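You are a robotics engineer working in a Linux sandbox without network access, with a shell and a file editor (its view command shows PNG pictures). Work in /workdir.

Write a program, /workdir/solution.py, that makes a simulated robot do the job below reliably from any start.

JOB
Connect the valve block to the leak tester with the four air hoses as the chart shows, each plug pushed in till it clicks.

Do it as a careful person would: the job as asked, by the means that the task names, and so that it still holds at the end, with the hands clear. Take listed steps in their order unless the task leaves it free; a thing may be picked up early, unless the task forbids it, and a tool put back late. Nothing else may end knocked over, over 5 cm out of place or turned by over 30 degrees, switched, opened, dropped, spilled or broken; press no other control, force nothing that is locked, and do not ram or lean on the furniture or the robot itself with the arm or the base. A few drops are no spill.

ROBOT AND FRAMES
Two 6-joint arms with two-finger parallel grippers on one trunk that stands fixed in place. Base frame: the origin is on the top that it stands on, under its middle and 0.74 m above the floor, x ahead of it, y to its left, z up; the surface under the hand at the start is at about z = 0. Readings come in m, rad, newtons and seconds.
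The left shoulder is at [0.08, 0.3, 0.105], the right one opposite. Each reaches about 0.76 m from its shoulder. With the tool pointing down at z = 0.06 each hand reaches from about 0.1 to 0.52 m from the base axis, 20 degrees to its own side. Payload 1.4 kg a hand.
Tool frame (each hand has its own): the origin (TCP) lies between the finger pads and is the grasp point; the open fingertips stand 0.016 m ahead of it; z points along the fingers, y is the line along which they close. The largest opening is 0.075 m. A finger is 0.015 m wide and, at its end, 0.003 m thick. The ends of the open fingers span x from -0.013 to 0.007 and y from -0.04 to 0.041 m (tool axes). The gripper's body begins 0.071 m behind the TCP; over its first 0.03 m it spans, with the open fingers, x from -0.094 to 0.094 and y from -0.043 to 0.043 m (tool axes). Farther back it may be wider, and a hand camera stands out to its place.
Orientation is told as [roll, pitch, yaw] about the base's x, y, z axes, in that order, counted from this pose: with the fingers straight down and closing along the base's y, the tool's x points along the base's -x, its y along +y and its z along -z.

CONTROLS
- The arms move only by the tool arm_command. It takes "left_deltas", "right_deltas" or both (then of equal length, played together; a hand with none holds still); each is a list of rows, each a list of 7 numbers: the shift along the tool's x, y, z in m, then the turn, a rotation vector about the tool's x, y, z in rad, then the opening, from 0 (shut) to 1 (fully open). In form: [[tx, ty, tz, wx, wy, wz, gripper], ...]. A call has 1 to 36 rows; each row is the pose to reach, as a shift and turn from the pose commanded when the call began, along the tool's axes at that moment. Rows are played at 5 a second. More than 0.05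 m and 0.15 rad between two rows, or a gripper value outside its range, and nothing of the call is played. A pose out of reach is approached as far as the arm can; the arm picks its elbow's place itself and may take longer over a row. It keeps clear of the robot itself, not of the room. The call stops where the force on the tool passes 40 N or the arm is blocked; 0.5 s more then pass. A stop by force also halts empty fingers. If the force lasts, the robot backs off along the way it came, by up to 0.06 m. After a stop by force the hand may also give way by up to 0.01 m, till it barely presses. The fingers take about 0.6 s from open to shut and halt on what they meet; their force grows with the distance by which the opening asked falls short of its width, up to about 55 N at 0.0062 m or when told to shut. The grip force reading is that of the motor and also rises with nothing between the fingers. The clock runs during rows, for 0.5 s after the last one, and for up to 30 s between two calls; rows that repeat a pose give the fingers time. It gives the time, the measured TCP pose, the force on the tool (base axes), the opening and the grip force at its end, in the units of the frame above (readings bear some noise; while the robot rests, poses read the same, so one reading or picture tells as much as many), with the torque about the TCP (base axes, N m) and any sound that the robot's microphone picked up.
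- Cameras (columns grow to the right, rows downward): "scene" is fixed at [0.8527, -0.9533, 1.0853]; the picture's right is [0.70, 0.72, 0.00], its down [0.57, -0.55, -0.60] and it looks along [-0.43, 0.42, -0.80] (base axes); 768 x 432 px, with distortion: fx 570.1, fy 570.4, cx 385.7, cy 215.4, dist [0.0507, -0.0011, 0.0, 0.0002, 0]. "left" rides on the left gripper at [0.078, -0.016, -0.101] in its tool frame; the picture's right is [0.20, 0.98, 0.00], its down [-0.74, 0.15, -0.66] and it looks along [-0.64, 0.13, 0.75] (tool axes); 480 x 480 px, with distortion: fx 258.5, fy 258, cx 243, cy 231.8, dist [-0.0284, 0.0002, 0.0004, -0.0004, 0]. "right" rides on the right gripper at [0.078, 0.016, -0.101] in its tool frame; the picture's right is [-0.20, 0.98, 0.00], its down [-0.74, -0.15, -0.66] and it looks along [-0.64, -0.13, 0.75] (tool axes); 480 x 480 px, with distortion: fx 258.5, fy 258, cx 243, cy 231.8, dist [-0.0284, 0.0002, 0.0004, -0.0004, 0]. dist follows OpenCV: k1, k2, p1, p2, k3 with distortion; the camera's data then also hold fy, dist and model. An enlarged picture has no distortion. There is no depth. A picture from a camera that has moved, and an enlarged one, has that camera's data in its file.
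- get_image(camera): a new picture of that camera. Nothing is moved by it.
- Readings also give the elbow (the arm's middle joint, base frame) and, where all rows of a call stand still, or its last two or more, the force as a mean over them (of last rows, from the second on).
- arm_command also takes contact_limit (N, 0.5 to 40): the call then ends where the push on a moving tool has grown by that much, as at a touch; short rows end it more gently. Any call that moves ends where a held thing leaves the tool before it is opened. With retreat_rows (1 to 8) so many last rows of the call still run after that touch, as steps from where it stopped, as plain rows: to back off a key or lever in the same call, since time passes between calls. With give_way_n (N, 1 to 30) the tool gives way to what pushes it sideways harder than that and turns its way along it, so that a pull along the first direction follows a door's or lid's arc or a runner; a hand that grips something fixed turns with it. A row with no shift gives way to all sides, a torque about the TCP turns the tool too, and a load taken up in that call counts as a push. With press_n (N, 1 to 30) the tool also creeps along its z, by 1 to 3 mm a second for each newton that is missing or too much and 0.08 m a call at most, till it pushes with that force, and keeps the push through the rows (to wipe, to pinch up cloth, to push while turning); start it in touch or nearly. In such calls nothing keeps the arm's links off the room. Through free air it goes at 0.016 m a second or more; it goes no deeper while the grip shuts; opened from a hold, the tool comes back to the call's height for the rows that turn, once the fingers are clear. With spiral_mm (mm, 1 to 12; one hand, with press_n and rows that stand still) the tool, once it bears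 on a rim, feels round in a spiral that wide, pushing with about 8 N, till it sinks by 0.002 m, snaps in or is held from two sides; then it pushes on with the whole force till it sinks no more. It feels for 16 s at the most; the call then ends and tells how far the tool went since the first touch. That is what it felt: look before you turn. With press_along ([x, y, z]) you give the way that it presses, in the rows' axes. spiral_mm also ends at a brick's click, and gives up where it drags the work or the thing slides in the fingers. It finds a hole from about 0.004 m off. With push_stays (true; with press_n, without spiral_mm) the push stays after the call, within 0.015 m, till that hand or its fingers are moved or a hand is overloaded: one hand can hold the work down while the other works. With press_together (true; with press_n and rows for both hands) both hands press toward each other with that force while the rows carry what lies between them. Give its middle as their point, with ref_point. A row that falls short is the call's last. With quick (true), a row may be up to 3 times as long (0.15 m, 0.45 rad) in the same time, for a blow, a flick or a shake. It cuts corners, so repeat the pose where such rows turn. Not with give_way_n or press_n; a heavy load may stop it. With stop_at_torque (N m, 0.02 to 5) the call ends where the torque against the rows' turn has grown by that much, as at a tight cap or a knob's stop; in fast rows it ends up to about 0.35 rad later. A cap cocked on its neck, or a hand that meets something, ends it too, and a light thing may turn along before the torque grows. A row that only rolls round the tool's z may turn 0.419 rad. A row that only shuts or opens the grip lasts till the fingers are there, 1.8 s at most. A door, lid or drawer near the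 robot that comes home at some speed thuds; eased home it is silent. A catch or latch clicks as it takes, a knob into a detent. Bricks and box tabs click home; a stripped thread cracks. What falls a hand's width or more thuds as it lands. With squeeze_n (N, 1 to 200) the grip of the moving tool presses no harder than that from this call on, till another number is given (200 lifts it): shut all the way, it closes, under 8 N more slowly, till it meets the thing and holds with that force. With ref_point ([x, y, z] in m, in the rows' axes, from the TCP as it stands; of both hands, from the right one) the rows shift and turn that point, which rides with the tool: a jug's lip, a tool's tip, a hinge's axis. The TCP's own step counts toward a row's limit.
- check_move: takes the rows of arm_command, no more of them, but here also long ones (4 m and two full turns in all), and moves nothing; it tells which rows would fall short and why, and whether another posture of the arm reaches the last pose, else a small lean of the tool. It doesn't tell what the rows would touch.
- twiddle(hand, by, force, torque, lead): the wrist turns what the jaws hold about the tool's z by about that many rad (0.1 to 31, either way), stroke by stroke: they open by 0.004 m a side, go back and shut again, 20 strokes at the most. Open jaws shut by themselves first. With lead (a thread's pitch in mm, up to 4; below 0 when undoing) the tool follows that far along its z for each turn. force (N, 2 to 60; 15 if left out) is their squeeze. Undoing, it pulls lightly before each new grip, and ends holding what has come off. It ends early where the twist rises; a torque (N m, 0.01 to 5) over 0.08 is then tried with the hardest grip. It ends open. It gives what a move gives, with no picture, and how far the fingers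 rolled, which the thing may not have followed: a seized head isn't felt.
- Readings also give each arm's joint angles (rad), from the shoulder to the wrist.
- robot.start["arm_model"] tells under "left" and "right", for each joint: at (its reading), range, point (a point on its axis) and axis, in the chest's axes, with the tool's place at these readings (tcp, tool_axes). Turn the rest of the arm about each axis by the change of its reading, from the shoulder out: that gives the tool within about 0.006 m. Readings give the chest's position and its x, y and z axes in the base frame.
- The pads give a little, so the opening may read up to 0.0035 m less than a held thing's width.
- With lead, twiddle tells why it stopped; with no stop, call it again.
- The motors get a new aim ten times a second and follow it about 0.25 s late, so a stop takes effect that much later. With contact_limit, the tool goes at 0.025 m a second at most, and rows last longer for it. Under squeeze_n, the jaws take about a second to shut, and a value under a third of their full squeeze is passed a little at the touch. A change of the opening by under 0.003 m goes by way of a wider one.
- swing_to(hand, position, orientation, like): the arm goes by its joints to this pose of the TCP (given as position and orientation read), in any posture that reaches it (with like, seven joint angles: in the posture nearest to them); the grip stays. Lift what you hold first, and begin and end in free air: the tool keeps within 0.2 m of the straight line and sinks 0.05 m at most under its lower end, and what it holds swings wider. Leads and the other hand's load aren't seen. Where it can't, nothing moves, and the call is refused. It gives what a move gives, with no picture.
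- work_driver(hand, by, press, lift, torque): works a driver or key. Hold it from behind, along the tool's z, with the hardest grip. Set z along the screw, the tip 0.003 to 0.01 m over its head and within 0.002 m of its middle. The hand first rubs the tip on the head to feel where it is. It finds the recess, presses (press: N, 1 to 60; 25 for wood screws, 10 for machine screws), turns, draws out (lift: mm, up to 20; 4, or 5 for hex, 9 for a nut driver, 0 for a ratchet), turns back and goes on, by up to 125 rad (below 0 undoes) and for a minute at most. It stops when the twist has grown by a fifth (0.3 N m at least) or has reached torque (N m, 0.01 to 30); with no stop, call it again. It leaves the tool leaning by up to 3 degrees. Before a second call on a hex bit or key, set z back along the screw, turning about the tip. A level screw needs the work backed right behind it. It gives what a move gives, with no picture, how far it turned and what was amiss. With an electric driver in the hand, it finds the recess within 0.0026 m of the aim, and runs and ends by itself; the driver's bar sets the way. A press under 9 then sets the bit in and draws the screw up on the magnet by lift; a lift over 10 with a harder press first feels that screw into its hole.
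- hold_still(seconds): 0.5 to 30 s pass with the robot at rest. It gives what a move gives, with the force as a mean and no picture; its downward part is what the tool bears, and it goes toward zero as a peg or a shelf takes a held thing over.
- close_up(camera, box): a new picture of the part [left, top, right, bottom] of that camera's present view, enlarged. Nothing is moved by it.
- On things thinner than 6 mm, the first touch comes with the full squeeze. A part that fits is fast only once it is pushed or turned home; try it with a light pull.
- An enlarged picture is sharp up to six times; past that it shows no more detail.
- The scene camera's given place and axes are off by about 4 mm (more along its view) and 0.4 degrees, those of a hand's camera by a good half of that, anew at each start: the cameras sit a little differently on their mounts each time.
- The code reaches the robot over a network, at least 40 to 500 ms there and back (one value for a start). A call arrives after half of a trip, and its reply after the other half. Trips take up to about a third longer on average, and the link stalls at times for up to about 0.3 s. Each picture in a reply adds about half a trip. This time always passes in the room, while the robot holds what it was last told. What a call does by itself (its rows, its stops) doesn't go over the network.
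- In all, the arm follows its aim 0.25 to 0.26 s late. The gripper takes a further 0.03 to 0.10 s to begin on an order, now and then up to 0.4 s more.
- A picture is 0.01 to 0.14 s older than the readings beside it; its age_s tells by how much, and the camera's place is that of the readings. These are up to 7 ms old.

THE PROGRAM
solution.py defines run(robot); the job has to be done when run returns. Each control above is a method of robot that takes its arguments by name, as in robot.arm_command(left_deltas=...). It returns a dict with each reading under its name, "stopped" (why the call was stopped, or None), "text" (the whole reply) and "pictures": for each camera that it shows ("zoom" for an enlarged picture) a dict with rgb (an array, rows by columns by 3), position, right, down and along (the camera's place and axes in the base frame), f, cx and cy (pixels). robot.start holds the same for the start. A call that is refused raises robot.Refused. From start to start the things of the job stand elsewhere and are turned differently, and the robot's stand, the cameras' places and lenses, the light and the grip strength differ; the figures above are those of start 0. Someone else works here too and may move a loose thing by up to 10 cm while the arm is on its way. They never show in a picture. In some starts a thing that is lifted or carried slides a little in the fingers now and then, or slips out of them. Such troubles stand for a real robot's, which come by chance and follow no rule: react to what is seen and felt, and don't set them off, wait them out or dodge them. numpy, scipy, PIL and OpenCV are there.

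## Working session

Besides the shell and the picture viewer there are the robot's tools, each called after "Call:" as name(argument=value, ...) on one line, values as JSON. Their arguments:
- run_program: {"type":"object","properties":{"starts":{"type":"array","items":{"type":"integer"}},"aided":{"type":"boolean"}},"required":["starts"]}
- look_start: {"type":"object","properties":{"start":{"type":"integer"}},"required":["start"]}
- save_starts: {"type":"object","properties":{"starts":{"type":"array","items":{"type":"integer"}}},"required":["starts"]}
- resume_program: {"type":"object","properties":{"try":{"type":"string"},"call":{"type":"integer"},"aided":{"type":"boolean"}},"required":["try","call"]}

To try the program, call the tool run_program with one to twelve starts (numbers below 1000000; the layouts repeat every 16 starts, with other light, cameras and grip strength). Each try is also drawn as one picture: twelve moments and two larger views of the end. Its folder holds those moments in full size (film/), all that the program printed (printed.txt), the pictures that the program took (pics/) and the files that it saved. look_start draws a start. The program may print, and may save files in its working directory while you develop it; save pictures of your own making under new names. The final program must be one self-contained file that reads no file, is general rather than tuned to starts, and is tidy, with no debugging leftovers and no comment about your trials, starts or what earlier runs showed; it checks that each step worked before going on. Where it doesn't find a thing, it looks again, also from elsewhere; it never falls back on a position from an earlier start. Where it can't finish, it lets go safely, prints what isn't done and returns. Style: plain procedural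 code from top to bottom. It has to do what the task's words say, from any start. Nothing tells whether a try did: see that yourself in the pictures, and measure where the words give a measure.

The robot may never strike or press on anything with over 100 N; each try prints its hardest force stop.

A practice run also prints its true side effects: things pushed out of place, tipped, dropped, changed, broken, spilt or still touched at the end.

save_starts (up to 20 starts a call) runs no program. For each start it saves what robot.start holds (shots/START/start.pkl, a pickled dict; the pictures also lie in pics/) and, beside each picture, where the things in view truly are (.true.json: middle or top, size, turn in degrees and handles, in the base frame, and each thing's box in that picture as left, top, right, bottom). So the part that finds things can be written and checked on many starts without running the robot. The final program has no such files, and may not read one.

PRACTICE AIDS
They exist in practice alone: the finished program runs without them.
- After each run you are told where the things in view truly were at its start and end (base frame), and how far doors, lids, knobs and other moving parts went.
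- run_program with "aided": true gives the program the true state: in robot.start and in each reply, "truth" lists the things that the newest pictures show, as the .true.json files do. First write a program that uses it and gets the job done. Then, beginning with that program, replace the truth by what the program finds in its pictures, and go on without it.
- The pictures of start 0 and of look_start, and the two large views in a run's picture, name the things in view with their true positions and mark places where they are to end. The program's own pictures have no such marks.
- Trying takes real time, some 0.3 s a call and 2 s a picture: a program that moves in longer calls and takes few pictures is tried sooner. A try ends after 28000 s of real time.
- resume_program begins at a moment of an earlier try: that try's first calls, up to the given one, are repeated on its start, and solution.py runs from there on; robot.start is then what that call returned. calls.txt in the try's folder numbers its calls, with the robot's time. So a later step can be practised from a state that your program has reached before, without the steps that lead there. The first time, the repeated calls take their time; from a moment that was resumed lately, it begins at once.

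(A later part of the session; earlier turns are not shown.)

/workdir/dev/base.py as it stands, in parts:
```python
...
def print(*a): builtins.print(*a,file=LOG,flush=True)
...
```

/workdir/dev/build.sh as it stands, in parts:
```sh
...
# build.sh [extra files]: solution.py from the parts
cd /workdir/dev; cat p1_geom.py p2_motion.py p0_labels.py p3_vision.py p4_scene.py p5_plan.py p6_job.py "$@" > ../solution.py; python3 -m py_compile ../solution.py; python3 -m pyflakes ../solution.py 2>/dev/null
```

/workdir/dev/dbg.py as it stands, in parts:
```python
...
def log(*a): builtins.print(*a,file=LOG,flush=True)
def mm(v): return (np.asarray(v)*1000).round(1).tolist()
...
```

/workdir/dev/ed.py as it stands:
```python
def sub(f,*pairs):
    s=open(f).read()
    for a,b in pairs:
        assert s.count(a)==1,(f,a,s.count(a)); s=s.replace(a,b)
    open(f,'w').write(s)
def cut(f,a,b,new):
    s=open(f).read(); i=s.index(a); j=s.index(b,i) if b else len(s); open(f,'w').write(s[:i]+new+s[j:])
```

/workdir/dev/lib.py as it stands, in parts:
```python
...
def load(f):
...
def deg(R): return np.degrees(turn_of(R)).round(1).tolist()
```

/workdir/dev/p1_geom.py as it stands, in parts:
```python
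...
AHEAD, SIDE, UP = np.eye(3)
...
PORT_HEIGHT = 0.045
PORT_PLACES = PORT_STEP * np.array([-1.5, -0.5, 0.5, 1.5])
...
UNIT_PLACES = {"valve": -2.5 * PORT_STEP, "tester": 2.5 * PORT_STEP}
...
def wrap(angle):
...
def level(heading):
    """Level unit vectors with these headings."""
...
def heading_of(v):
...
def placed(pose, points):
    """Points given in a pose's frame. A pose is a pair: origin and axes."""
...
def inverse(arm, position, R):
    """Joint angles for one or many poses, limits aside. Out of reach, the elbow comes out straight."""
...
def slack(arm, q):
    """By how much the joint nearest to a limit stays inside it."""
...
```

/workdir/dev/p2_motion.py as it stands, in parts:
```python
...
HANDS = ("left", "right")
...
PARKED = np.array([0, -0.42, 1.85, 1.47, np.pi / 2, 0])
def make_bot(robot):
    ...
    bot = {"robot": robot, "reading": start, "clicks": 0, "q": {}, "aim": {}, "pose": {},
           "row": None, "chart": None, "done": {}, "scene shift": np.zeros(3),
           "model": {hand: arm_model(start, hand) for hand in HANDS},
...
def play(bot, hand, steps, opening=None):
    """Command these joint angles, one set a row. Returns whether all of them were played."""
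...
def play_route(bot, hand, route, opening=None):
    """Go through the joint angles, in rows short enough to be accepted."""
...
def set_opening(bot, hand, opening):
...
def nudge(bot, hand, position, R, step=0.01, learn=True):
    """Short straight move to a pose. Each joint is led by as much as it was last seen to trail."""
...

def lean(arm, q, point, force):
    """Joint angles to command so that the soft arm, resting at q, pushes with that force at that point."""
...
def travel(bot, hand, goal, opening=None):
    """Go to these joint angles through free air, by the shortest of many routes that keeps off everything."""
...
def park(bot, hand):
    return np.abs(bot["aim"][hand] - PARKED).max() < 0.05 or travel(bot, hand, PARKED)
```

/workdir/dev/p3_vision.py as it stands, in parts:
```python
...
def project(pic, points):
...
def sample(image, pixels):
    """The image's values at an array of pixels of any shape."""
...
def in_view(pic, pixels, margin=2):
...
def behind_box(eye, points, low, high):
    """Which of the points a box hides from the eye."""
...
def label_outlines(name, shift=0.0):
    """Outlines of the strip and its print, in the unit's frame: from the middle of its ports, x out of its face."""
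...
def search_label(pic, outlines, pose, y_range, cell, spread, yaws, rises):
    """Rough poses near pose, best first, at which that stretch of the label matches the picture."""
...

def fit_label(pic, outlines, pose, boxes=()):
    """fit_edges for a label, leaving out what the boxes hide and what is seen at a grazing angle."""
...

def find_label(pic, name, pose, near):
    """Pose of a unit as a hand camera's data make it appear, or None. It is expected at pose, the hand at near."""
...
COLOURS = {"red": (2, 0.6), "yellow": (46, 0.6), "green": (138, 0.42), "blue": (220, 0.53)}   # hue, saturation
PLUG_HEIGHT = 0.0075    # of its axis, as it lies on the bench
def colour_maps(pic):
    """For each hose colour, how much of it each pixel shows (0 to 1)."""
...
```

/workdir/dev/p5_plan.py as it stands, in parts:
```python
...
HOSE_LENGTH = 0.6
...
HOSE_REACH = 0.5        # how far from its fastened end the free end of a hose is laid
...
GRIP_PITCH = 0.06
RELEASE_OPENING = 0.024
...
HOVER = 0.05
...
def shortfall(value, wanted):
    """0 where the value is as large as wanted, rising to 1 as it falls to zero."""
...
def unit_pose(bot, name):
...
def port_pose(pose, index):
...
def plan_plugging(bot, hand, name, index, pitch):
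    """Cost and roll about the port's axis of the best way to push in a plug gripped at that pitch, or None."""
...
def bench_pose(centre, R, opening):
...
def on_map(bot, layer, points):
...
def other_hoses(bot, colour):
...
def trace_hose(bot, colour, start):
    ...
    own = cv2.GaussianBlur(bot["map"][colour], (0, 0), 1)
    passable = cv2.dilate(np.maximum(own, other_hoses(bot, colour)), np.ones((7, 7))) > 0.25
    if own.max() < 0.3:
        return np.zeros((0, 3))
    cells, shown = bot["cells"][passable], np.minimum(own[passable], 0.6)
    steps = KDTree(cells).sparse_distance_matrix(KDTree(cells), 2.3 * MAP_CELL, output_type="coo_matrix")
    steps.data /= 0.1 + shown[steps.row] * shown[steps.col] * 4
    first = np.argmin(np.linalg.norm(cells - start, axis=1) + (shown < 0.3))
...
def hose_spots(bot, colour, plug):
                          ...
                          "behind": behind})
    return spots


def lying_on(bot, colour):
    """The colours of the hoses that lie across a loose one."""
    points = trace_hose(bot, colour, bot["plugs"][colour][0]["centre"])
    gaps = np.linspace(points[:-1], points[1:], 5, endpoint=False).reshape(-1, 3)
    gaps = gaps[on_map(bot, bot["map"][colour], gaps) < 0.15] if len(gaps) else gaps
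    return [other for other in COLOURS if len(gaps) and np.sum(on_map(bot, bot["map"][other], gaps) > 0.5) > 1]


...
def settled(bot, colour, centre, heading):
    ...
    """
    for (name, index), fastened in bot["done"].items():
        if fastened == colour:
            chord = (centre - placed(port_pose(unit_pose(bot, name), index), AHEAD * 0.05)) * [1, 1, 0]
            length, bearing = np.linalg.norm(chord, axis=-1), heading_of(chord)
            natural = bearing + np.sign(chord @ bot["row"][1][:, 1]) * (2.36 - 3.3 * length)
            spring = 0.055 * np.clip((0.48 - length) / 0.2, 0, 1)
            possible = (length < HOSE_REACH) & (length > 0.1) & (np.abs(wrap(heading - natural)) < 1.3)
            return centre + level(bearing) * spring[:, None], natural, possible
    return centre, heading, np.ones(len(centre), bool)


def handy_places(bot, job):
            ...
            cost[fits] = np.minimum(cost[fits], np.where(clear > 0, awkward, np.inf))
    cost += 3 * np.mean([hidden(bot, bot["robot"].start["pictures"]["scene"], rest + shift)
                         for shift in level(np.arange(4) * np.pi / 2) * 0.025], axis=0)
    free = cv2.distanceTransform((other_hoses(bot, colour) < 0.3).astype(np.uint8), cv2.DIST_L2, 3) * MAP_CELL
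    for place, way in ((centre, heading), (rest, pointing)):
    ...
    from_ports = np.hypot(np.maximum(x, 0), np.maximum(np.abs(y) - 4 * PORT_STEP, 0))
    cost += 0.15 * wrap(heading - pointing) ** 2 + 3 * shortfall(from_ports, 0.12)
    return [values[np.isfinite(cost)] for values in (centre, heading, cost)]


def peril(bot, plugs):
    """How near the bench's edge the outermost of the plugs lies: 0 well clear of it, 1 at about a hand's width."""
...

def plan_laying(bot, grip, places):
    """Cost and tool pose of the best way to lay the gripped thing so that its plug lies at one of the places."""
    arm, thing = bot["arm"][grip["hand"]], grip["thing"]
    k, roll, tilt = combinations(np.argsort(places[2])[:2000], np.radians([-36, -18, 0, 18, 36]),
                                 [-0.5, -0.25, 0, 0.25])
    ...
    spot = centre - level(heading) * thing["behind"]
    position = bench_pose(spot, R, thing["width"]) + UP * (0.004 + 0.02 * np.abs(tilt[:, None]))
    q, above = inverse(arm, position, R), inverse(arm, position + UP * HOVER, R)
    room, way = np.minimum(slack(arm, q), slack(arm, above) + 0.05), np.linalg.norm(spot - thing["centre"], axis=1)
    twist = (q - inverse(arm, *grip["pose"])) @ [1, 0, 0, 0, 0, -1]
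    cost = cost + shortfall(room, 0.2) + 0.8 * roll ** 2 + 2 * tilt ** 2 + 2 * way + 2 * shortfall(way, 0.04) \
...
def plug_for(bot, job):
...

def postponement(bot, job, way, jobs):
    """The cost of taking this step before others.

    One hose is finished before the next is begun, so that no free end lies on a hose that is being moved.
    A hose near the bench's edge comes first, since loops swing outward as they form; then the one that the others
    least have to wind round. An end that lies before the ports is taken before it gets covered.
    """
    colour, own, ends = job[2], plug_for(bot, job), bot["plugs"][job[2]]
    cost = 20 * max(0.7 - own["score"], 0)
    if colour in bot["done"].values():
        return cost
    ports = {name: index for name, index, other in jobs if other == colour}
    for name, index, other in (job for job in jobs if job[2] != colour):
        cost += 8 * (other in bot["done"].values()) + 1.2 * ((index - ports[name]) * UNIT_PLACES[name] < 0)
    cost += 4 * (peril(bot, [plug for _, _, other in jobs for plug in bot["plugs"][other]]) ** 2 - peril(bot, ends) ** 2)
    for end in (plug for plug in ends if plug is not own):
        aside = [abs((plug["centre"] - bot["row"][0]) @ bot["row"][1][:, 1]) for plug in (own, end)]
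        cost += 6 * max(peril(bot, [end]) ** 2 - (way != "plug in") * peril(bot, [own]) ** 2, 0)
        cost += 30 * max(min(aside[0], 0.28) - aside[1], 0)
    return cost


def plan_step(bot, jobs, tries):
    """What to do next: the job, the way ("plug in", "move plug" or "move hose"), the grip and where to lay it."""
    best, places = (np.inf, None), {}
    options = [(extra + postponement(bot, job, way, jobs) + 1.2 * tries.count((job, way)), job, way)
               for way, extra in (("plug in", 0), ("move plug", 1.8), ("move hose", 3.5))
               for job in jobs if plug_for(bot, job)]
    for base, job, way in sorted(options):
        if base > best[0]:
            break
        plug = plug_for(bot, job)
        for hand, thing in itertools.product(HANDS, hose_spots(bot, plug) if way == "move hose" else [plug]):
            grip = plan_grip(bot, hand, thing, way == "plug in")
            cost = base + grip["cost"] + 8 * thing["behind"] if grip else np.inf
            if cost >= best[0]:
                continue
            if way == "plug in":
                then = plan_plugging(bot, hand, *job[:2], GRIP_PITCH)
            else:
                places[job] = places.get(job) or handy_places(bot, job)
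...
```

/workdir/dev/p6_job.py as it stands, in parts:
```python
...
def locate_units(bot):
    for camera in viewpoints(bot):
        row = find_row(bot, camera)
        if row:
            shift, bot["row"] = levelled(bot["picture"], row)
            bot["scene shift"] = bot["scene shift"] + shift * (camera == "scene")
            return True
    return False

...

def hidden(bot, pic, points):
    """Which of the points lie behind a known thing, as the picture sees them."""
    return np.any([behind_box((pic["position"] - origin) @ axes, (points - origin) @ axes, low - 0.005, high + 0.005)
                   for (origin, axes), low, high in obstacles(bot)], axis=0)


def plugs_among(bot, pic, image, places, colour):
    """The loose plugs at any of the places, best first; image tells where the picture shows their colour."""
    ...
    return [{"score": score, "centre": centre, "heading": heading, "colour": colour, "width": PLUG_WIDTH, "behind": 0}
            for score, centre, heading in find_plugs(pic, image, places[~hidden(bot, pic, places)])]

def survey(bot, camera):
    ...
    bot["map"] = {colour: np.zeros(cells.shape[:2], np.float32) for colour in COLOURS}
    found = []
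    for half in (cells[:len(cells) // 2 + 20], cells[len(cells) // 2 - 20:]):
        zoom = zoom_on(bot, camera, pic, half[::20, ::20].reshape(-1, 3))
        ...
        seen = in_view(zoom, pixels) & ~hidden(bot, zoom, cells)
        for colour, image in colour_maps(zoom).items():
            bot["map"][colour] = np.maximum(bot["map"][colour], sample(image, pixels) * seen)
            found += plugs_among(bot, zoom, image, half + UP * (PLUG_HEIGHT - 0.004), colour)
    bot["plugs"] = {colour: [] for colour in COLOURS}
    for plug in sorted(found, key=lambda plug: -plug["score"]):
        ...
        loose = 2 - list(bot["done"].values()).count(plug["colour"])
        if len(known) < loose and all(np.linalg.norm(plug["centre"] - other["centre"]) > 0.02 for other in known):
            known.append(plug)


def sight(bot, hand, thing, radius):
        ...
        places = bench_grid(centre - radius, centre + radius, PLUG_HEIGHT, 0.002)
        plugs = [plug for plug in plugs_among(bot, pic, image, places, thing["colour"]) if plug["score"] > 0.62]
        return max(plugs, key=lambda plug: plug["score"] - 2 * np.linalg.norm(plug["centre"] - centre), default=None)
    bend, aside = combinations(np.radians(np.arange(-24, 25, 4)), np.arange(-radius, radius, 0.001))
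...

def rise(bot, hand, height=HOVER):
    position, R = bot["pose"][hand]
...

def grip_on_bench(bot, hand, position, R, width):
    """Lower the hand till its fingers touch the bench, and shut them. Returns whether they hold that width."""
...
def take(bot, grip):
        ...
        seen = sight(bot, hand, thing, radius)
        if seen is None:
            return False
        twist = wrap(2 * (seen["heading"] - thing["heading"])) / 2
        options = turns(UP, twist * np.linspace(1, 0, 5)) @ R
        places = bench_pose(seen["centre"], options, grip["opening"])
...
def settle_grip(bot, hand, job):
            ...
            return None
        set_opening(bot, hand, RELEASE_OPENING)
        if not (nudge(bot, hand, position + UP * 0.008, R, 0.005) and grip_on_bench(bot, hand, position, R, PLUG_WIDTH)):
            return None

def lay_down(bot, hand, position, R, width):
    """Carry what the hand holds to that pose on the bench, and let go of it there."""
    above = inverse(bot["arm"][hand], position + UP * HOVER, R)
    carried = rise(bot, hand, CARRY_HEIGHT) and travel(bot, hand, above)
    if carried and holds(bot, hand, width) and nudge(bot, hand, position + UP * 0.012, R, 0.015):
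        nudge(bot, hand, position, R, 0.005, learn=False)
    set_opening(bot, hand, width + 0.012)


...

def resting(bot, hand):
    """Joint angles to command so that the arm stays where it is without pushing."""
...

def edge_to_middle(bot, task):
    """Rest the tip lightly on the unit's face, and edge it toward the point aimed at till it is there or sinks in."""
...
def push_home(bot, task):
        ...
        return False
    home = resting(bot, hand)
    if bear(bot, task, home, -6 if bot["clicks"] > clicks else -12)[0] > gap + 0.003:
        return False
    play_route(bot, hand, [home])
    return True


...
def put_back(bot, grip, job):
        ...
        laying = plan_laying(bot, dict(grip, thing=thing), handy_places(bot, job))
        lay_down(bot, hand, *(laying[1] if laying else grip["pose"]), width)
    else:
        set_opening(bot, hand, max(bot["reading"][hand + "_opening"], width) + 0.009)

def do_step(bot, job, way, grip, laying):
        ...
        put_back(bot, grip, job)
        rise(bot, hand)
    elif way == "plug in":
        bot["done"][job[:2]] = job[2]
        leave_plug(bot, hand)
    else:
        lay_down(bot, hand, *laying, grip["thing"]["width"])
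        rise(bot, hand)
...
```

View /workdir/view/a.png

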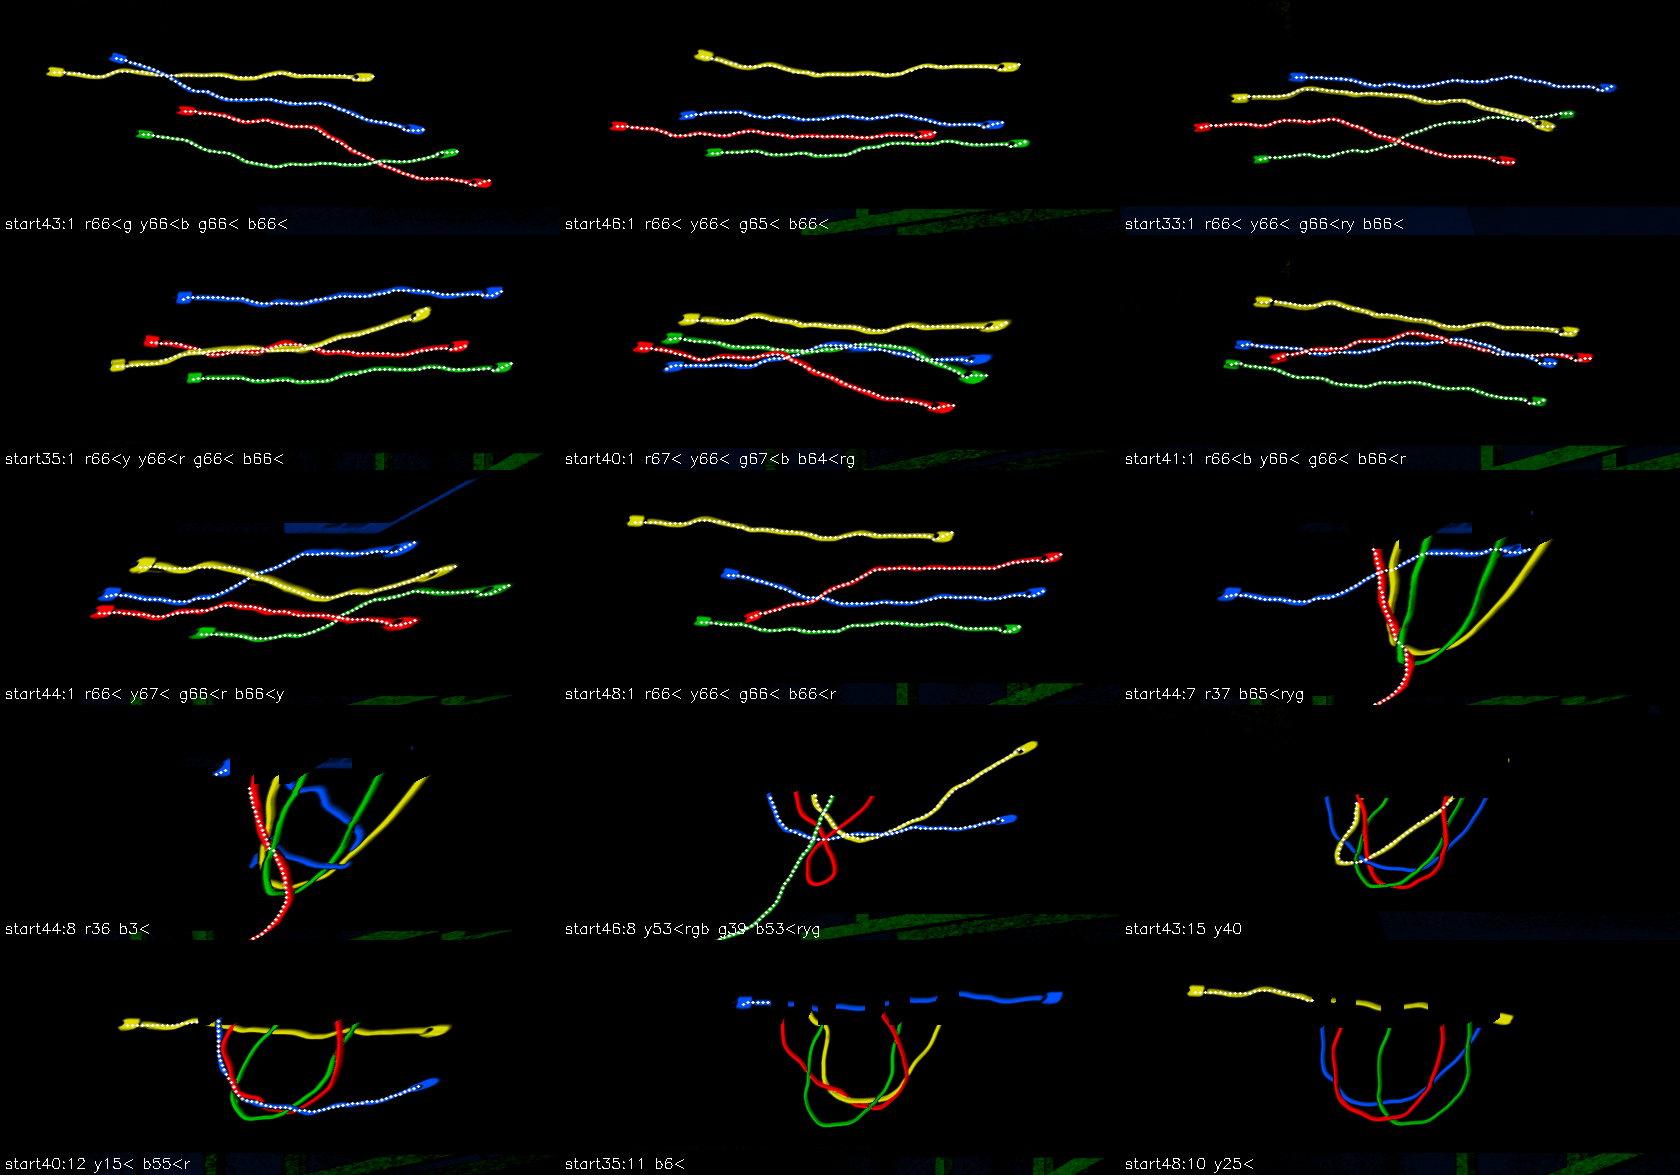

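```bash
cd /workdir/dev && python3 - <<'E'
from ed import *
sub('p5_plan.py',
('''    passable = cv2.dilate(np.maximum(own, other_hoses(bot, colour)), np.ones((7, 7))) > 0.25
    if own.max() < 0.3:
        return np.zeros((0, 3))
''','''    if own.max() < 0.3:
        return np.zeros((0, 3))
    passable = cv2.dilate(np.maximum(own, other_hoses(bot, colour)), np.ones((7, 7))) > 0.25
    passable |= bot["unseen"] & (cv2.dilate(own, np.ones((41, 41))) > 0.3)
'''),
('''    for (name, index), fastened in bot["done"].items():
        if fastened == colour:
            chord = (centre - placed(port_pose(unit_pose(bot, name), index), AHEAD * 0.05)) * [1, 1, 0]
            length, bearing = np.linalg.norm(chord, axis=-1), heading_of(chord)
            natural = bearing + np.sign(chord @ bot["row"][1][:, 1]) * (2.36 - 3.3 * length)
            spring = 0.055 * np.clip((0.48 - length) / 0.2, 0, 1)
            possible = (length < HOSE_REACH) & (length > 0.1) & (np.abs(wrap(heading - natural)) < 1.3)
            return centre + level(bearing) * spring[:, None], natural, possible
    return centre, heading, np.ones(len(centre), bool)
''','''    if colour not in bot["done"].values():
        return centre, heading, np.ones(len(centre), bool)
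    chord = (centre - fastened_at(bot, colour)) * [1, 1, 0]
    length, bearing = np.linalg.norm(chord, axis=-1), heading_of(chord)
    natural = bearing + np.sign(chord @ bot["row"][1][:, 1]) * (2.36 - 3.3 * length)
    spring = 0.055 * np.clip((0.48 - length) / 0.2, 0, 1)
    possible = (length < HOSE_REACH) & (length > 0.1) & (np.abs(wrap(heading - natural)) < 1.3)
    return centre + level(bearing) * spring[:, None], natural, possible
'''),
('''    cost += 0.15 * wrap(heading - pointing) ** 2 + 3 * shortfall(from_ports, 0.12)
''','''    cost += 0.15 * wrap(heading - pointing) ** 2 + 3 * shortfall(from_ports, 0.12)
    if bot["done"]:
        legs = [UNIT_PLACES[name] + PORT_PLACES[index] for name, index in bot["done"]]
        cost += 4 * shortfall(np.abs(y - np.clip(y, min(legs), max(legs))), 0.08)
'''),
('''    position = bench_pose(spot, R, thing["width"]) + UP * (0.004 + 0.02 * np.abs(tilt[:, None]))
    q, above = inverse(arm, position, R), inverse(arm, position + UP * HOVER, R)
    room, way = np.minimum(slack(arm, q), slack(arm, above) + 0.05), np.linalg.norm(spot - thing["centre"], axis=1)
''','''    position = bench_pose(spot, R, thing["width"]) + UP * (0.004 + 0.02 * np.abs(tilt[:, None]) + 0.08 * thing["behind"])
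    q, above = inverse(arm, position, R), inverse(arm, over(position, thing), R)
    room, way = np.minimum(slack(arm, q), slack(arm, above) + 0.05), np.linalg.norm(spot - thing["centre"], axis=1)
    if thing["colour"] in bot["done"].values():
        stretch = np.linalg.norm(over(position, thing) - fastened_at(bot, thing["colour"]), axis=1)
        room[stretch > 0.88 * (HOSE_LENGTH - thing["behind"])] = 0
'''),
('''def plan_laying(''','''def over(position, thing):
    """From where the hand comes down to lay a thing: the higher, the more hose trails from it."""
    return position + UP * (HOVER + 0.25 * thing["behind"])


def plan_laying('''),
('''np.argsort(places[2])[:2000]''','''np.argsort(places[2])[:2000 + int(15000 * thing["behind"])]'''),
)
cut('p5_plan.py','def postponement(',None,'''def postponement(bot, job, way, jobs):
    """The cost of taking this step before others.

    One hose is finished before the next is begun, and none while another lies across it, so that no loose end
    is swept along. A hose near the bench's edge comes first, since loops swing outward as they form; then the one
    that the others least have to wind round. An end that lies before the ports is taken before it gets covered.
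    """
    colour, own, ends = job[2], plug_for(bot, job), bot["plugs"][job[2]]
    cost = 20 * max(0.7 - own["score"], 0) if own else 2
    if colour in bot["done"].values() or not ends:
        return cost
    ports = {name: index for name, index, other in jobs if other == colour}
    drawn_in = peril(bot, [own]) if own and way != "plug in" else 0
    for name, index, other in (job for job in jobs if job[2] != colour):
        cost += 12 * (other in bot["done"].values()) + 1.2 * ((index - ports[name]) * UNIT_PLACES[name] < 0)
        cost += 3.5 * (other in bot["across"][colour]) * max(1 - drawn_in, 0)
    cost += 4 * (peril(bot, [plug for _, _, other in jobs for plug in bot["plugs"][other]]) ** 2 - peril(bot, ends) ** 2)
    for end in (plug for plug in ends if own and plug is not own):
        aside = [abs((plug["centre"] - bot["row"][0]) @ bot["row"][1][:, 1]) for plug in (own, end)]
        cost += 6 * max(peril(bot, [end]) ** 2 - drawn_in ** 2, 0) + 30 * max(min(aside[0], 0.28) - aside[1], 0)
    return cost


def plan_step(bot, jobs, tries, blind=False):
    """What to do next: the job, the way ("plug in", "move plug" or "move hose"), the grip and where to lay it.

    With blind, a plug that was not seen may be drawn out by its hose.
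    """
    best, places = (np.inf, None), {}
    options = [(extra + postponement(bot, job, way, jobs) + 1.2 * tries.count((job, way)), job, way)
               for way, extra in (("plug in", 0), ("move plug", 1.8), ("move hose", 3.5))
               for job in jobs if plug_for(bot, job) or (blind and way == "move hose")]
    for base, job, way in sorted(options):
        if base > best[0]:
            break
        plug = plug_for(bot, job)
        for thing, hand in itertools.product(hose_spots(bot, job[2], plug) if way == "move hose" else [plug], HANDS):
            cost = base + 8 * thing["behind"]
            grip = cost < best[0] and plan_grip(bot, hand, thing, way == "plug in")
            if not grip or cost + grip["cost"] >= best[0]:
                continue
            if way == "plug in":
                then = plan_plugging(bot, hand, *job[:2], GRIP_PITCH)
            else:
                places[job] = places.get(job) or handy_places(bot, job)
                then = plan_laying(bot, grip, places[job])
            if then and cost + grip["cost"] + then[0] / 2 < best[0]:
                best = (cost + grip["cost"] + then[0] / 2, (job, way, grip, then[1]))
    return best[1]


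''')
sub('p5_plan.py',('''    return spots


def lying_on''','''    return sorted(spots, key=lambda spot: spot["behind"])


def lying_on'''),
('''    points = trace_hose(bot, colour, bot["plugs"][colour][0]["centre"])
    gaps = np.linspace(points[:-1], points[1:], 5, endpoint=False).reshape(-1, 3)
    gaps = gaps[on_map(bot, bot["map"][colour], gaps) < 0.15] if len(gaps) else gaps
    return [other for other in COLOURS if len(gaps) and np.sum(on_map(bot, bot["map"][other], gaps) > 0.5) > 1]
''','''    points = trace_hose(bot, colour, bot["plugs"][colour][0]["centre"]) if bot["plugs"][colour] else []
    if len(points) < 2:
        return []
    points = np.linspace(points[:-1], points[1:], 5, endpoint=False)
    gaps = on_map(bot, bot["map"][colour], points) < 0.15
    return [other for other in COLOURS if np.sum(gaps & (on_map(bot, bot["map"][other], points) > 0.5)) > 1]
'''))
sub('p6_job.py',
('''def hidden(bot, pic, points):
    """Which of the points lie behind a known thing, as the picture sees them."""
    return np.any([behind_box((pic["position"] - origin) @ axes, (points - origin) @ axes, low - 0.005, high + 0.005)
''','''def hidden(bot, pic, points, margin=0.005):
    """Which of the points lie behind a known thing, as the picture sees them."""
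    return np.any([behind_box((pic["position"] - origin) @ axes, (points - origin) @ axes, low - margin, high + margin)
'''),
('def plugs_among(bot, pic, image, places, colour):','def plugs_among(bot, pic, image, places, colour, margin):'),
('places[~hidden(bot, pic, places)]','places[~hidden(bot, pic, places, margin)]'),
('''    found = []
''','''    bot["unseen"], found = np.ones(cells.shape[:2], bool), []
'''),
('''        for colour, image in colour_maps(zoom).items():
''','''        bot["unseen"] &= ~seen
        for colour, image in colour_maps(zoom).items():
'''),
('UP * (PLUG_HEIGHT - 0.004), colour)\n','''UP * (PLUG_HEIGHT - 0.004), colour, 0.005)
    for plug, missed in itertools.product(found, bot["missed"]):
        if plug["colour"] == missed["colour"] and np.linalg.norm(plug["centre"] - missed["centre"]) < 0.025:
            plug["score"] -= 0.08
'''),
('''        if len(known) < loose and all(np.linalg.norm(plug["centre"] - other["centre"]) > 0.02 for other in known):
            known.append(plug)
''','''        apart = all(np.linalg.norm(plug["centre"] - other["centre"]) > 0.02 for other in known)
        if len(known) < loose and apart and plug["score"] > 0.6:
            known.append(plug)
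    bot["across"] = {colour: lying_on(bot, colour) for colour in COLOURS}
'''),
('''        plugs = [plug for plug in plugs_among(bot, pic, image, places, thing["colour"]) if plug["score"] > 0.62]
''','''        plugs = [plug for plug in plugs_among(bot, pic, image, places, thing["colour"], -0.008) if plug["score"] > 0.62]
'''),
('''        if seen is None:
            return False
        twist''','''        if seen is None:
            bot["missed"].append(grip["thing"])
            return False
        twist'''),
('''def grip_on_bench(''','''def let_go(bot, hand, opening):
    """Open the fingers over the bench, lifting the hand by as much as the lower one sinks."""
    position, R = bot["pose"][hand]
    lift = 0.003 + abs(R[2, 1]) * (opening - bot["reading"][hand + "_opening"]) / 2
    play(bot, hand, [resting(bot, hand) + inverse(bot["arm"][hand], position + UP * lift, R) - bot["q"][hand]], opening)


def grip_on_bench('''),
('''        set_opening(bot, hand, RELEASE_OPENING)
        if not (nudge''','''        let_go(bot, hand, RELEASE_OPENING)
        if not (nudge'''),
('''def lay_down(bot, hand, position, R, width):
    """Carry what the hand holds to that pose on the bench, and let go of it there."""
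    above = inverse(bot["arm"][hand], position + UP * HOVER, R)
    carried = rise(bot, hand, CARRY_HEIGHT) and travel(bot, hand, above)
    if carried and holds(bot, hand, width) and nudge(bot, hand, position + UP * 0.012, R, 0.015):
        nudge(bot, hand, position, R, 0.005, learn=False)
    set_opening(bot, hand, width + 0.012)
''','''def lay_down(bot, hand, thing, position, R):
    """Carry what the hand holds to that pose on the bench, and let go of it there."""
    above = inverse(bot["arm"][hand], over(position, thing), R)
    carried = rise(bot, hand, CARRY_HEIGHT) and travel(bot, hand, above)
    if carried and holds(bot, hand, thing["width"]) and nudge(bot, hand, position + UP * 0.012, R, 0.015):
        nudge(bot, hand, position, R, 0.005, learn=False)
    set_opening(bot, hand, thing["width"] + 0.012)
'''),
('''    home = resting(bot, hand)
    if bear(bot, task, home, -6 if bot["clicks"] > clicks else -12)[0] > gap + 0.003:
        return False
    play_route(bot, hand, [home])
    return True
''','''    home = resting(bot, hand)
    if bear(bot, task, home, -6)[0] > gap + 0.006:
        return False
    play_route(bot, hand, [lean(bot["arm"][hand], home, task["port"][0], task["port"][1] @ AHEAD * -5)] * 2 + [home])
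    return True
'''),
('''lay_down(bot, hand, *(laying[1] if laying else grip["pose"]), width)''','''lay_down(bot, hand, thing, *(laying[1] if laying else grip["pose"]))'''),
('''        set_opening(bot, hand, max(bot["reading"][hand + "_opening"], width) + 0.009)''','''        let_go(bot, hand, max(bot["reading"][hand + "_opening"], width) + 0.009)'''),
('''lay_down(bot, hand, *laying, grip["thing"]["width"])''','''lay_down(bot, hand, grip["thing"], *laying)'''),
('''        rise(bot, hand)
    park(bot, hand)
    return worked
''','''        rise(bot, hand)
    if worked:
        bot["missed"] = []
    park(bot, hand)
    return worked
'''),
('''    for camera in viewpoints(bot):
        survey(bot, camera)
        step = plan_step(bot, jobs, tries)
        if step:
            return step
    return None
''','''    """The next step for a plug that some camera shows, on a hose that is begun if there is one; else any step."""
    begun = [job for job in jobs if job[2] in bot["done"].values()]
    for camera in viewpoints(bot):
        survey(bot, camera)
        step = plan_step(bot, begun or jobs, tries)
        if step and tries.count(step[:2]) < 4:
            return step
    survey(bot, "scene")
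    return plan_step(bot, jobs, tries, blind=True)
'''))
cut('p6_job.py','def resting(','def edge_to_middle','')
cut('p6_job.py','def rise(','def let_go','')
sub('p2_motion.py',('''def lean(''','''def rise(bot, hand, height=0.05):
    position, R = bot["pose"][hand]
    return nudge(bot, hand, position + UP * height, R, 0.02, learn=False)


def resting(bot, hand):
    """Joint angles to command so that the arm stays where it is without pushing."""
    return bot["q"][hand] + bot["lag"][hand].mean(0)


def lean('''),
('''    return np.abs(bot["aim"][hand] - PARKED).max() < 0.05 or travel(bot, hand, PARKED)''','''    if np.abs(bot["aim"][hand] - PARKED).max() > 0.05 and not travel(bot, hand, PARKED) and rise(bot, hand):
        travel(bot, hand, PARKED)'''),
('"done": {}, ','"done": {}, "missed": [], '))
E
cat > t41.py <<'E'
from t30 import *
for a in sys.argv[1:]:
    run,N=a.split(':'); bot=at_step(run,int(N)); jobs=[j for j in JOBS if j[:2] not in bot['done']]
    t=time.time(); r=plan_step(bot,jobs,[],True); print(a,'%.1fs'%(time.time()-t),r and 'b%.2f'%r[2]['thing']['behind'],end=' '); show(r)
E
python3 t41.py 019_start{43,46,33,35,40,41,44,48}:1 019_start43:2 019_start44:7 018_start46:7 018_start46:10 018_start43:15
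```

```text
019_start43:1 1.5s b0.00 ((('tester', 0, 'red'), 'move plug'), 'left', '0.27', [557.3, 93.7], 84, [264.0, 5.0, -10.0], ([255.3, 162.6, 20.3], [180.0, 5.0, 0.0]))
019_start46:1 0.0s b0.00 ((('valve', 3, 'green'), 'plug in'), 'right', '0.68', [518.5, -565.0], 272, [262.0, 3.0, -10.0], np.float64(-12.0))
019_start33:1 1.4s b0.00 ((('tester', 0, 'red'), 'move plug'), 'right', '1.47', [538.0, -92.1], 81, [91.0, 30.0, 15.0], ([279.9, 86.0, 27.6], [140.0, 16.0, 18.0]))
019_start35:1 0.0s b0.00 ((('valve', 3, 'green'), 'plug in'), 'right', '0.09', [504.2, -469.0], 272, [267.0, 3.0, 0.0], np.float64(-7.0))
019_start40:1 2.4s b0.00 ((('tester', 0, 'red'), 'move plug'), 'right', '1.93', [565.9, -111.5], 73, [83.0, 30.0, 10.0], ([282.4, 80.2, 27.6], [140.0, 16.0, 18.0]))
019_start41:1 1.0s b0.00 ((('tester', 1, 'green'), 'move plug'), 'left', '1.02', [564.2, -31.1], 81, [261.0, 10.0, -20.0], ([315.0, 99.9, 20.5], [160.0, 10.0, 0.0]))
019_start44:1 1.0s b0.00 ((('valve', 3, 'green'), 'move plug'), 'right', '0.20', [536.1, -473.6], 268, [268.0, 0.0, -10.0], ([329.0, -613.3, 20.0], [220.0, 0.0, 0.0]))
019_start48:1 1.3s b0.00 ((('tester', 1, 'green'), 'move plug'), 'left', '0.70', [554.2, 43.5], 88, [258.0, 5.0, -15.0], ([319.1, 96.7, 20.3], [160.0, 5.0, 0.0]))
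019_start43:2 1.1s b0.00 ((('valve', 3, 'green'), 'move plug'), 'right', '0.29', [476.3, -540.1], 287, [107.0, -15.0, 5.0], ([397.2, -556.8, 21.0], [60.0, -15.0, 0.0]))
019_start44:7 1.8s b0.25 ((('tester', 0, 'red'), 'move hose'), 'right', '1.03', [606.6, -304.7], -7, [173.0, -30.0, 0.0], ([409.7, -184.8, 46.5], [300.0, -16.0, -18.0]))
018_start46:7 0.1s b0.00 ((('tester', 3, 'yellow'), 'plug in'), 'left', '0.01', [298.0, 55.5], 118, [118.0, 3.0, 0.0], np.float64(-30.0))
018_start46:10 1.7s b0.36 ((('tester', 1, 'green'), 'move hose'), 'right', '0.39', [552.9, -409.8], -33, [147.0, -20.0, 5.0], ([393.4, -313.1, 50.8], [80.0, -20.0, 18.0]))
018_start43:15 2.9s b0.20 ((('tester', 3, 'yellow'), 'move hose'), 'right', '0.09', [415.2, -239.7], 122, [122.0, 5.0, -5.0], ([431.2, -178.5, 37.0], [120.0, 5.0, 18.0]))
```

```bash
cd /workdir/dev && python3 - <<'E'
from ed import *
sub('p5_plan.py',('* max(1 - drawn_in, 0)','* np.clip(3 - 3 * drawn_in, 0, 1)'),
('''        stretch = np.linalg.norm(over(position, thing) - fastened_at(bot, thing["colour"]), axis=1)
        room[stretch > 0.88 * (HOSE_LENGTH - thing["behind"])] = 0
''','''        chord = over(position, thing) - fastened_at(bot, thing["colour"])
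        stretch = np.linalg.norm([chord * [1, 1, 0], chord], axis=-1) / (HOSE_LENGTH - thing["behind"])
        cost = cost + 100 * thing["behind"] ** 2 * np.maximum(0.75 - stretch[0], 0)      # a buckled hose springs back
        room[stretch[1] > 0.9] = 0
'''))
E
cat > t42.py <<'E'
from t30 import *
for a in sys.argv[1:]:
    run,N=a.split(':'); bot=at_step(run,int(N)); jobs=[j for j in JOBS if j[:2] not in bot['done']]; print(a,{k[0]:''.join(c[0] for c in v) for k,v in bot['across'].items()})
    for j in jobs:
        p=plug_for(bot,j)
        if not p: print('  ',j,None); continue
        g=[(plan_grip(bot,h,p,True),plan_plugging(bot,h,*j[:2],GRIP_PITCH)) for h in HANDS]
        print('  ',j[0][0],j[1]+1,j[2][0],mm(p['centre'][:2]),'post %.1f %.1f'%(postponement(bot,j,'plug in',jobs),postponement(bot,j,'move plug',jobs)),'direct',[round(a['cost']+b[0]/2,1) if a and b else None for a,b in g])
E
python3 t42.py 019_start43:2 019_start44:1 019_start33:1; python3 t41.py 019_start44:1 019_start44:7 018_start46:10 018_start43:15
```

```text
019_start43:2 {'r': 'g', 'y': 'b', 'g': 'r', 'b': 'rg'}
   ('tester', 0, 'red') None
   t 2 g [358.8, 46.7] post 9.7 9.7 direct [None, None]
   t 3 b [359.3, -30.7] post 20.2 20.2 direct [np.float64(5.5), None]
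   t 4 y [314.5, -142.7] post 12.0 12.0 direct [None, None]
   v 1 b [315.2, -628.3] post 20.5 20.5 direct [None, np.float64(0.7)]
   v 2 r [407.5, -348.9] post 9.6 9.6 direct [None, np.float64(5.0)]
   v 3 y [343.8, -753.4] post 15.6 15.6 direct [None, None]
   v 4 g [476.3, -540.1] post 8.2 8.2 direct [None, np.float64(1.2)]
019_start44:1 {'r': '', 'y': '', 'g': 'r', 'b': 'y'}
   t 1 r [519.9, -90.1] post 4.4 3.7 direct [None, None]
   t 2 g [455.3, 88.9] post 16.8 16.8 direct [None, None]
   t 3 b [372.9, -91.7] post 16.0 16.0 direct [None, np.float64(2.1)]
   t 4 y [420.7, -17.5] post 7.9 7.9 direct [np.float64(1.1), None]
   v 1 b [458.5, -663.0] post 17.6 17.6 direct [None, np.float64(3.5)]
   v 2 r [493.0, -677.2] post 7.8 7.1 direct [None, np.float64(1.7)]
   v 3 y [401.2, -596.4] post 7.8 7.8 direct [None, np.float64(0.7)]
   v 4 g [536.1, -473.6] post 8.2 4.1 direct [None, np.float64(0.4)]
019_start33:1 {'r': '', 'y': '', 'g': 'ry', 'b': ''}
   t 1 r [538.0, -92.1] post 2.4 2.4 direct [None, None]
   t 2 g [446.5, 25.8] post 18.6 18.6 direct [None, None]
   t 3 b [393.0, 108.9] post 10.5 10.5 direct [np.float64(0.2), None]
   t 4 y [468.5, -13.3] post 7.1 7.1 direct [np.float64(1.6), None]
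   v 1 b [371.1, -505.0] post 8.3 8.3 direct [None, np.float64(0.4)]
   v 2 r [471.0, -695.3] post 8.1 8.1 direct [None, None]
   v 3 y [413.2, -619.4] post 7.1 7.1 direct [None, np.float64(1.1)]
   v 4 g [534.6, -577.0] post 15.4 13.1 direct [None, np.float64(1.0)]
019_start44:1 2.0s b0.00 ((('valve', 3, 'green'), 'move plug'), 'right', '0.20', [536.1, -473.6], 268, [268.0, 0.0, -10.0], ([329.0, -613.3, 20.0], [220.0, 0.0, 0.0]))
019_start44:7 1.7s b0.25 ((('tester', 0, 'red'), 'move hose'), 'right', '1.03', [606.6, -304.7], -7, [173.0, -30.0, 0.0], ([409.7, -184.8, 46.5], [300.0, -16.0, -18.0]))
018_start46:10 2.0s b0.36 ((('tester', 1, 'green'), 'move hose'), 'right', '0.39', [552.9, -409.8], -33, [147.0, -20.0, 5.0], ([510.8, -357.5, 55.3], [60.0, -6.0, 18.0]))
018_start43:15 4.4s b0.20 ((('tester', 3, 'yellow'), 'move hose'), 'right', '0.09', [415.2, -239.7], 122, [122.0, 5.0, -5.0], ([430.6, -103.5, 37.0], [120.0, 5.0, 18.0]))
```

```bash
cd /workdir/dev && python3 - <<'E'
from ed import *
sub('p5_plan.py',('np.clip(3 - 3 * drawn_in, 0, 1)','np.clip(6 - 5 * drawn_in, 0, 1)'),
('''    cost += 3 * np.mean([hidden(bot, bot["robot"].start["pictures"]["scene"], rest + shift)
                         for shift in level(np.arange(4) * np.pi / 2) * 0.025], axis=0)
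''','''    scene, round_it = bot["robot"].start["pictures"]["scene"], rest + level(np.arange(4) * np.pi / 2)[:, None] * 0.025
    cost += 3 * np.mean(hidden(bot, scene, round_it) | ~in_view(scene, project(scene, round_it)), axis=0)
'''))
E
cat > t43.py <<'E'
from t30 import *
import collections
def shown(bot,pic,maps,name,index,colour):
    body=placed(port_pose(unit_pose(bot,name),index),[[a,0,0] for a in (0.006,0.011,0.016,0.021)])
    shifts=np.array([[0,y,z] for y in np.arange(-0.008,0.0081,0.002) for z in (-0.004,0,0.004)])
    v=sample(maps[colour],project(pic,body+shifts[:,None]))
    return v.mean(1).max()
for run in sorted(glob.glob('../runs/01[89]_*')):
    yes=[];no=[]; pics=[]
    for l in open(run+'/log.txt'):
        m=re.match(r'\s+#(\d+) pic (\S+_sz?) ',l)
        if m: pics.append(m.group(2))
        if l.startswith('survey scene'):
            ds=[load(run+'/'+p) for p in pics[-2:]]; bot={'row':ds[0]['row']}; M=[colour_maps(d['pic']) for d in ds]
            for name,index,colour in JOBS:
                v=max(shown(bot,d['pic'],m,name,index,colour)*in_view(d['pic'],project(d['pic'],port_pose(unit_pose(bot,name),index)[0])) for d,m in zip(ds,M))
                (yes if (name,index) in ds[0]['done'] else no).append((round(float(v),2),name[0]+str(index+1),pics[-1][:3]))
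    print(run[8:],'in:',sorted(yes)[:3],'out:',sorted(no)[-3:],flush=True)
E
timeout 550 python3 t43.py
```

```text
018_start37 in: [(1.0, 't1', '116'), (1.0, 't1', '136'), (1.0, 't1', '154')] out: [(0.59, 't3', '058'), (0.6, 't3', '039'), (0.6, 't3', '075')]
018_start38 in: [(1.0, 't1', '201'), (1.0, 't1', '207'), (1.0, 't1', '227')] out: [(0.42, 't3', '095'), (0.42, 't3', '120'), (0.42, 't3', '125')]
018_start39 in: [(1.0, 't1', '121'), (1.0, 't1', '126'), (1.0, 't1', '143')] out: [(0.52, 't3', '080'), (0.52, 't3', '085'), (0.52, 't3', '103')]
018_start43 in: [(1.0, 't1', '131'), (1.0, 't1', '148'), (1.0, 't1', '153')] out: [(0.1, 't3', '091'), (0.1, 't3', '114'), (0.25, 't4', '067')]
018_start45 in: [(1.0, 't1', '104'), (1.0, 't1', '123'), (1.0, 't1', '128')] out: [(0.36, 't3', '009'), (0.41, 't3', '104'), (0.42, 't3', '085')]
018_start46 in: [(1.0, 't1', '115'), (1.0, 't1', '136'), (1.0, 't1', '154')] out: [(0.28, 't3', '064'), (0.28, 't3', '070'), (0.28, 't3', '115')]
019_start33 in: [(1.0, 't1', '097'), (1.0, 't1', '116'), (1.0, 't1', '134')] out: [(0.24, 't3', '063'), (0.24, 't3', '080'), (0.24, 't3', '097')]
019_start35 in: [(1.0, 't1', '087'), (1.0, 't1', '092'), (1.0, 't1', '109')] out: [(0.52, 't3', '109'), (0.52, 't3', '114'), (0.53, 't3', '092')]
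019_start40 in: [(1.0, 't1', '109'), (1.0, 't1', '115'), (1.0, 't1', '121')] out: [(0.42, 't3', '121'), (0.43, 't3', '147'), (0.43, 't3', '152')]
019_start41 in: [(0.0, 't4', '144'), (1.0, 't1', '192'), (1.0, 't2', '052')] out: [(0.52, 't3', '035'), (0.52, 't3', '052'), (0.52, 't3', '123')]
019_start43 in: [(1.0, 't1', '149'), (1.0, 't1', '172'), (1.0, 't1', '191')] out: [(0.66, 't4', '241'), (0.66, 't4', '253'), (0.67, 't4', '197')]
019_start44 in: [(0.5, 'v4', '293'), (0.5, 'v4', '392'), (0.51, 'v4', '104')] out: [(0.32, 't3', '110'), (0.32, 't3', '128'), (0.32, 't3', '145')]
019_start46 in: [(1.0, 't1', '068'), (1.0, 't1', '088'), (1.0, 't1', '106')] out: [(0.22, 't3', '106'), (0.22, 't3', '124'), (0.23, 't3', '143')]
019_start48 in: [(1.0, 't1', '056'), (1.0, 't1', '073'), (1.0, 't1', '078')] out: [(0.42, 't3', '098'), (0.43, 't3', '078'), (0.43, 't3', '115')]
```

```bash
cd /workdir/dev && cat t38.py | head -30; python3 - <<'E'
from t30 import *
d=load('../runs/019_start44/001_s'); p=d['pic']; print(p['position'],p['f'])
row=(np.array([0.315,-0.3,0.045]),np.eye(3)); e=p['position']-row[0]-UP*0.037; print('sin',e[2]/np.linalg.norm(e))
for f in sorted(glob.glob('../shots/*/start.pkl'))+sorted(glob.glob('../runs/*/001_s.pkl')):
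    s=pickle.load(open(f,'rb')); p=s['pictures']['scene'] if 'pictures' in s else s['pic']; e=np.array(p['position'])-row[0]-UP*0.037; print('%.2f'%(e[2]/np.linalg.norm(e)),end=' ')
E
```

```text
from lib import *
import lib
outlines=[o for n,p in UNIT_PLACES.items() for o in label_outlines(n,p)]
for run in sys.argv[1:]:
  F=sorted(glob.glob('../runs/%s/00*_s*.pkl'%run)); pic=load(F[0])['pic']; Z=[]
  for f in F[1:]:
    if not f.endswith('z.pkl'): break
    Z.append(load(f)['pic'])
  G=search_label(pic,outlines,(np.array([0.35,-0.2,PORT_HEIGHT]),np.eye(3)),(-0.23,0.23),0.002,0.4,np.arange(-0.6,0.61,0.04),[0]); T=[]
  for g in G:
    if len(T)<len(Z) and all(np.linalg.norm(g[0]-p)>0.04 for p in T):
        z=Z[len(T)]; T.append(g[0])
        C=search_label(z,outlines,g,(-0.215,0.215),0.0006,0.04,np.arange(-0.045,0.046,0.015),np.arange(-0.018,0.02,0.009))
        print(run,mm(g[0]),deg(g[1])[2],int(z['f']),[(mm(r[0][0]),round(r[1],2)) for r in [fit_label(z,outlines,p) for p in C[:3]]])
[ 0.9301 -1.2202  0.3617] 570.1
sin 0.24499783585692975
0.76 0.26 0.55 0.76 0.58 0.67 0.71 0.60 0.81 0.61 0.56 0.69 0.55 0.58 0.59 0.43 0.56 0.60 0.61 0.66 0.79 0.64 0.62 0.80 0.82 0.62 0.64 0.60 0.54 0.28 0.60 0.76 0.60 0.56 0.65 0.68 0.52 0.66 0.55 0.69 0.69 0.69 0.69 0.69 0.61 0.59 0.69 0.61 0.74 0.74 0.74 0.74 0.55 0.77 0.80 0.65 0.62 0.62 0.74 0.55 0.77 0.66 0.65 0.62 0.69 0.59 0.39 0.72 0.66 0.24 0.62 0.63 
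```

```bash
cd /workdir/dev && cat > t44.py <<'E'
from lib import *
import lib,inspect
src=open('p3_vision.py').read(); i=src.index('def fit_label'); exec(src[i:src.index('def find_label')].replace('0.35 *','0.15 *'))
outlines=[o for n,p in UNIT_PLACES.items() for o in label_outlines(n,p)]
for run in sys.argv[1:]:
  F=sorted(glob.glob('../runs/%s/00*_s*.pkl'%run)); pic=load(F[0])['pic']; Z=[]
  for f in F[1:]:
    if not f.endswith('z.pkl'): break
    Z.append(load(f)['pic'])
  G=search_label(pic,outlines,(np.array([0.35,-0.2,PORT_HEIGHT]),np.eye(3)),(-0.23,0.23),0.002,0.4,np.arange(-0.6,0.61,0.04),[0]); T=[]
  for g in G:
    if len(T)<len(Z) and all(np.linalg.norm(g[0]-p)>0.04 for p in T):
        z=Z[len(T)]; T.append(g[0])
        C=search_label(z,outlines,g,(-0.215,0.215),0.0006,0.04,np.arange(-0.12,0.121,0.015),np.arange(-0.018,0.02,0.009))
        print(run,mm(g[0]),deg(g[1])[2],int(z['f']),[(mm(r[0][0]),round(r[1],2)) for r in [fit_label(z,outlines,p) for p in C[:3]]])
  # started from the known row, on survey zooms
  for f in sorted(glob.glob('../runs/%s/*_sz.pkl'%run)):
    d=load(f)
    if d['row'] and d['chart'] and d['at']['right'][0]!=0:
        z=d['pic']; C=search_label(z,outlines,d['row'],(-0.215,0.215),0.0006,0.04,np.arange(-0.12,0.121,0.015),np.arange(-0.018,0.02,0.009))
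        print(f[-10:],int(z['f']),[(mm(r[0][0]),round(r[1],2)) for r in [fit_label(z,outlines,p) for p in C[:3]]]); break
E
python3 t44.py 019_start44; python3 mont.py ../view/a.png 2 768 ../runs/019_start44/00{2,3}_sz.png
```

```text
019_start44 [334.0, -322.0, 45.0] 0.0 2441 [([317.3, -297.6, 36.6], np.float64(0.83)), ([317.3, -297.5, 36.6], np.float64(0.83)), ([317.3, -297.5, 36.6], np.float64(0.83))]
019_start44 [785.0, -462.0, 45.0] 11.5 1696 [([770.9, -384.8, -5.7], np.float64(0.38)), ([752.1, -333.8, -4.4], np.float64(0.38)), ([774.8, -408.0, 7.0], np.float64(0.38))]
019_start44 [573.5, -619.4, 45.0] -6.9 1491 [([545.9, -595.0, 31.6], np.float64(0.23)), ([558.4, -613.3, 38.8], np.float64(0.24)), ([563.6, -622.1, 43.0], np.float64(0.23))]
019_start44 [27.9, -86.1, 45.0] 34.4 3429 [([53.9, -64.3, 63.5], np.float64(0.22)), ([73.8, -81.4, 67.2], np.float64(0.23)), ([-91.5, 135.3, 15.7], np.float64(0.21))]
019_start44 [315.5, -553.2, 45.0] -9.2 1607 [([344.9, -572.6, 51.5], np.float64(0.24)), ([340.7, -569.3, 50.2], np.float64(0.21)), ([479.3, -706.6, 114.0], np.float64(0.15))]
019_start44 [31.6, 64.3, 45.0] 34.4 3425 [([80.6, -7.9, 82.4], np.float64(0.42)), ([149.2, -103.4, 100.3], np.float64(0.4)), ([109.4, -52.5, 83.2], np.float64(0.4))]
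019_start44 [412.1, -197.3, 45.0] 25.2 3427 [([381.5, -160.3, 30.5], np.float64(0.29)), ([383.9, -160.3, 26.7], np.float64(0.32)), ([418.6, -225.5, 50.0], np.float64(0.28))]
019_start44 [21.4, -510.1, 45.0] 9.2 2040 [([102.0, -565.6, 73.3], np.float64(0.18)), ([10.2, -514.1, 29.3], np.float64(0.54)), ([128.9, -591.1, 81.2], np.float64(0.25))]
085_sz.pkl 923 [([333.6, -323.0, 44.7], np.float64(0.59)), ([339.3, -331.0, 47.3], np.float64(0.59)), ([356.4, -355.1, 55.0], np.float64(0.56))]
```

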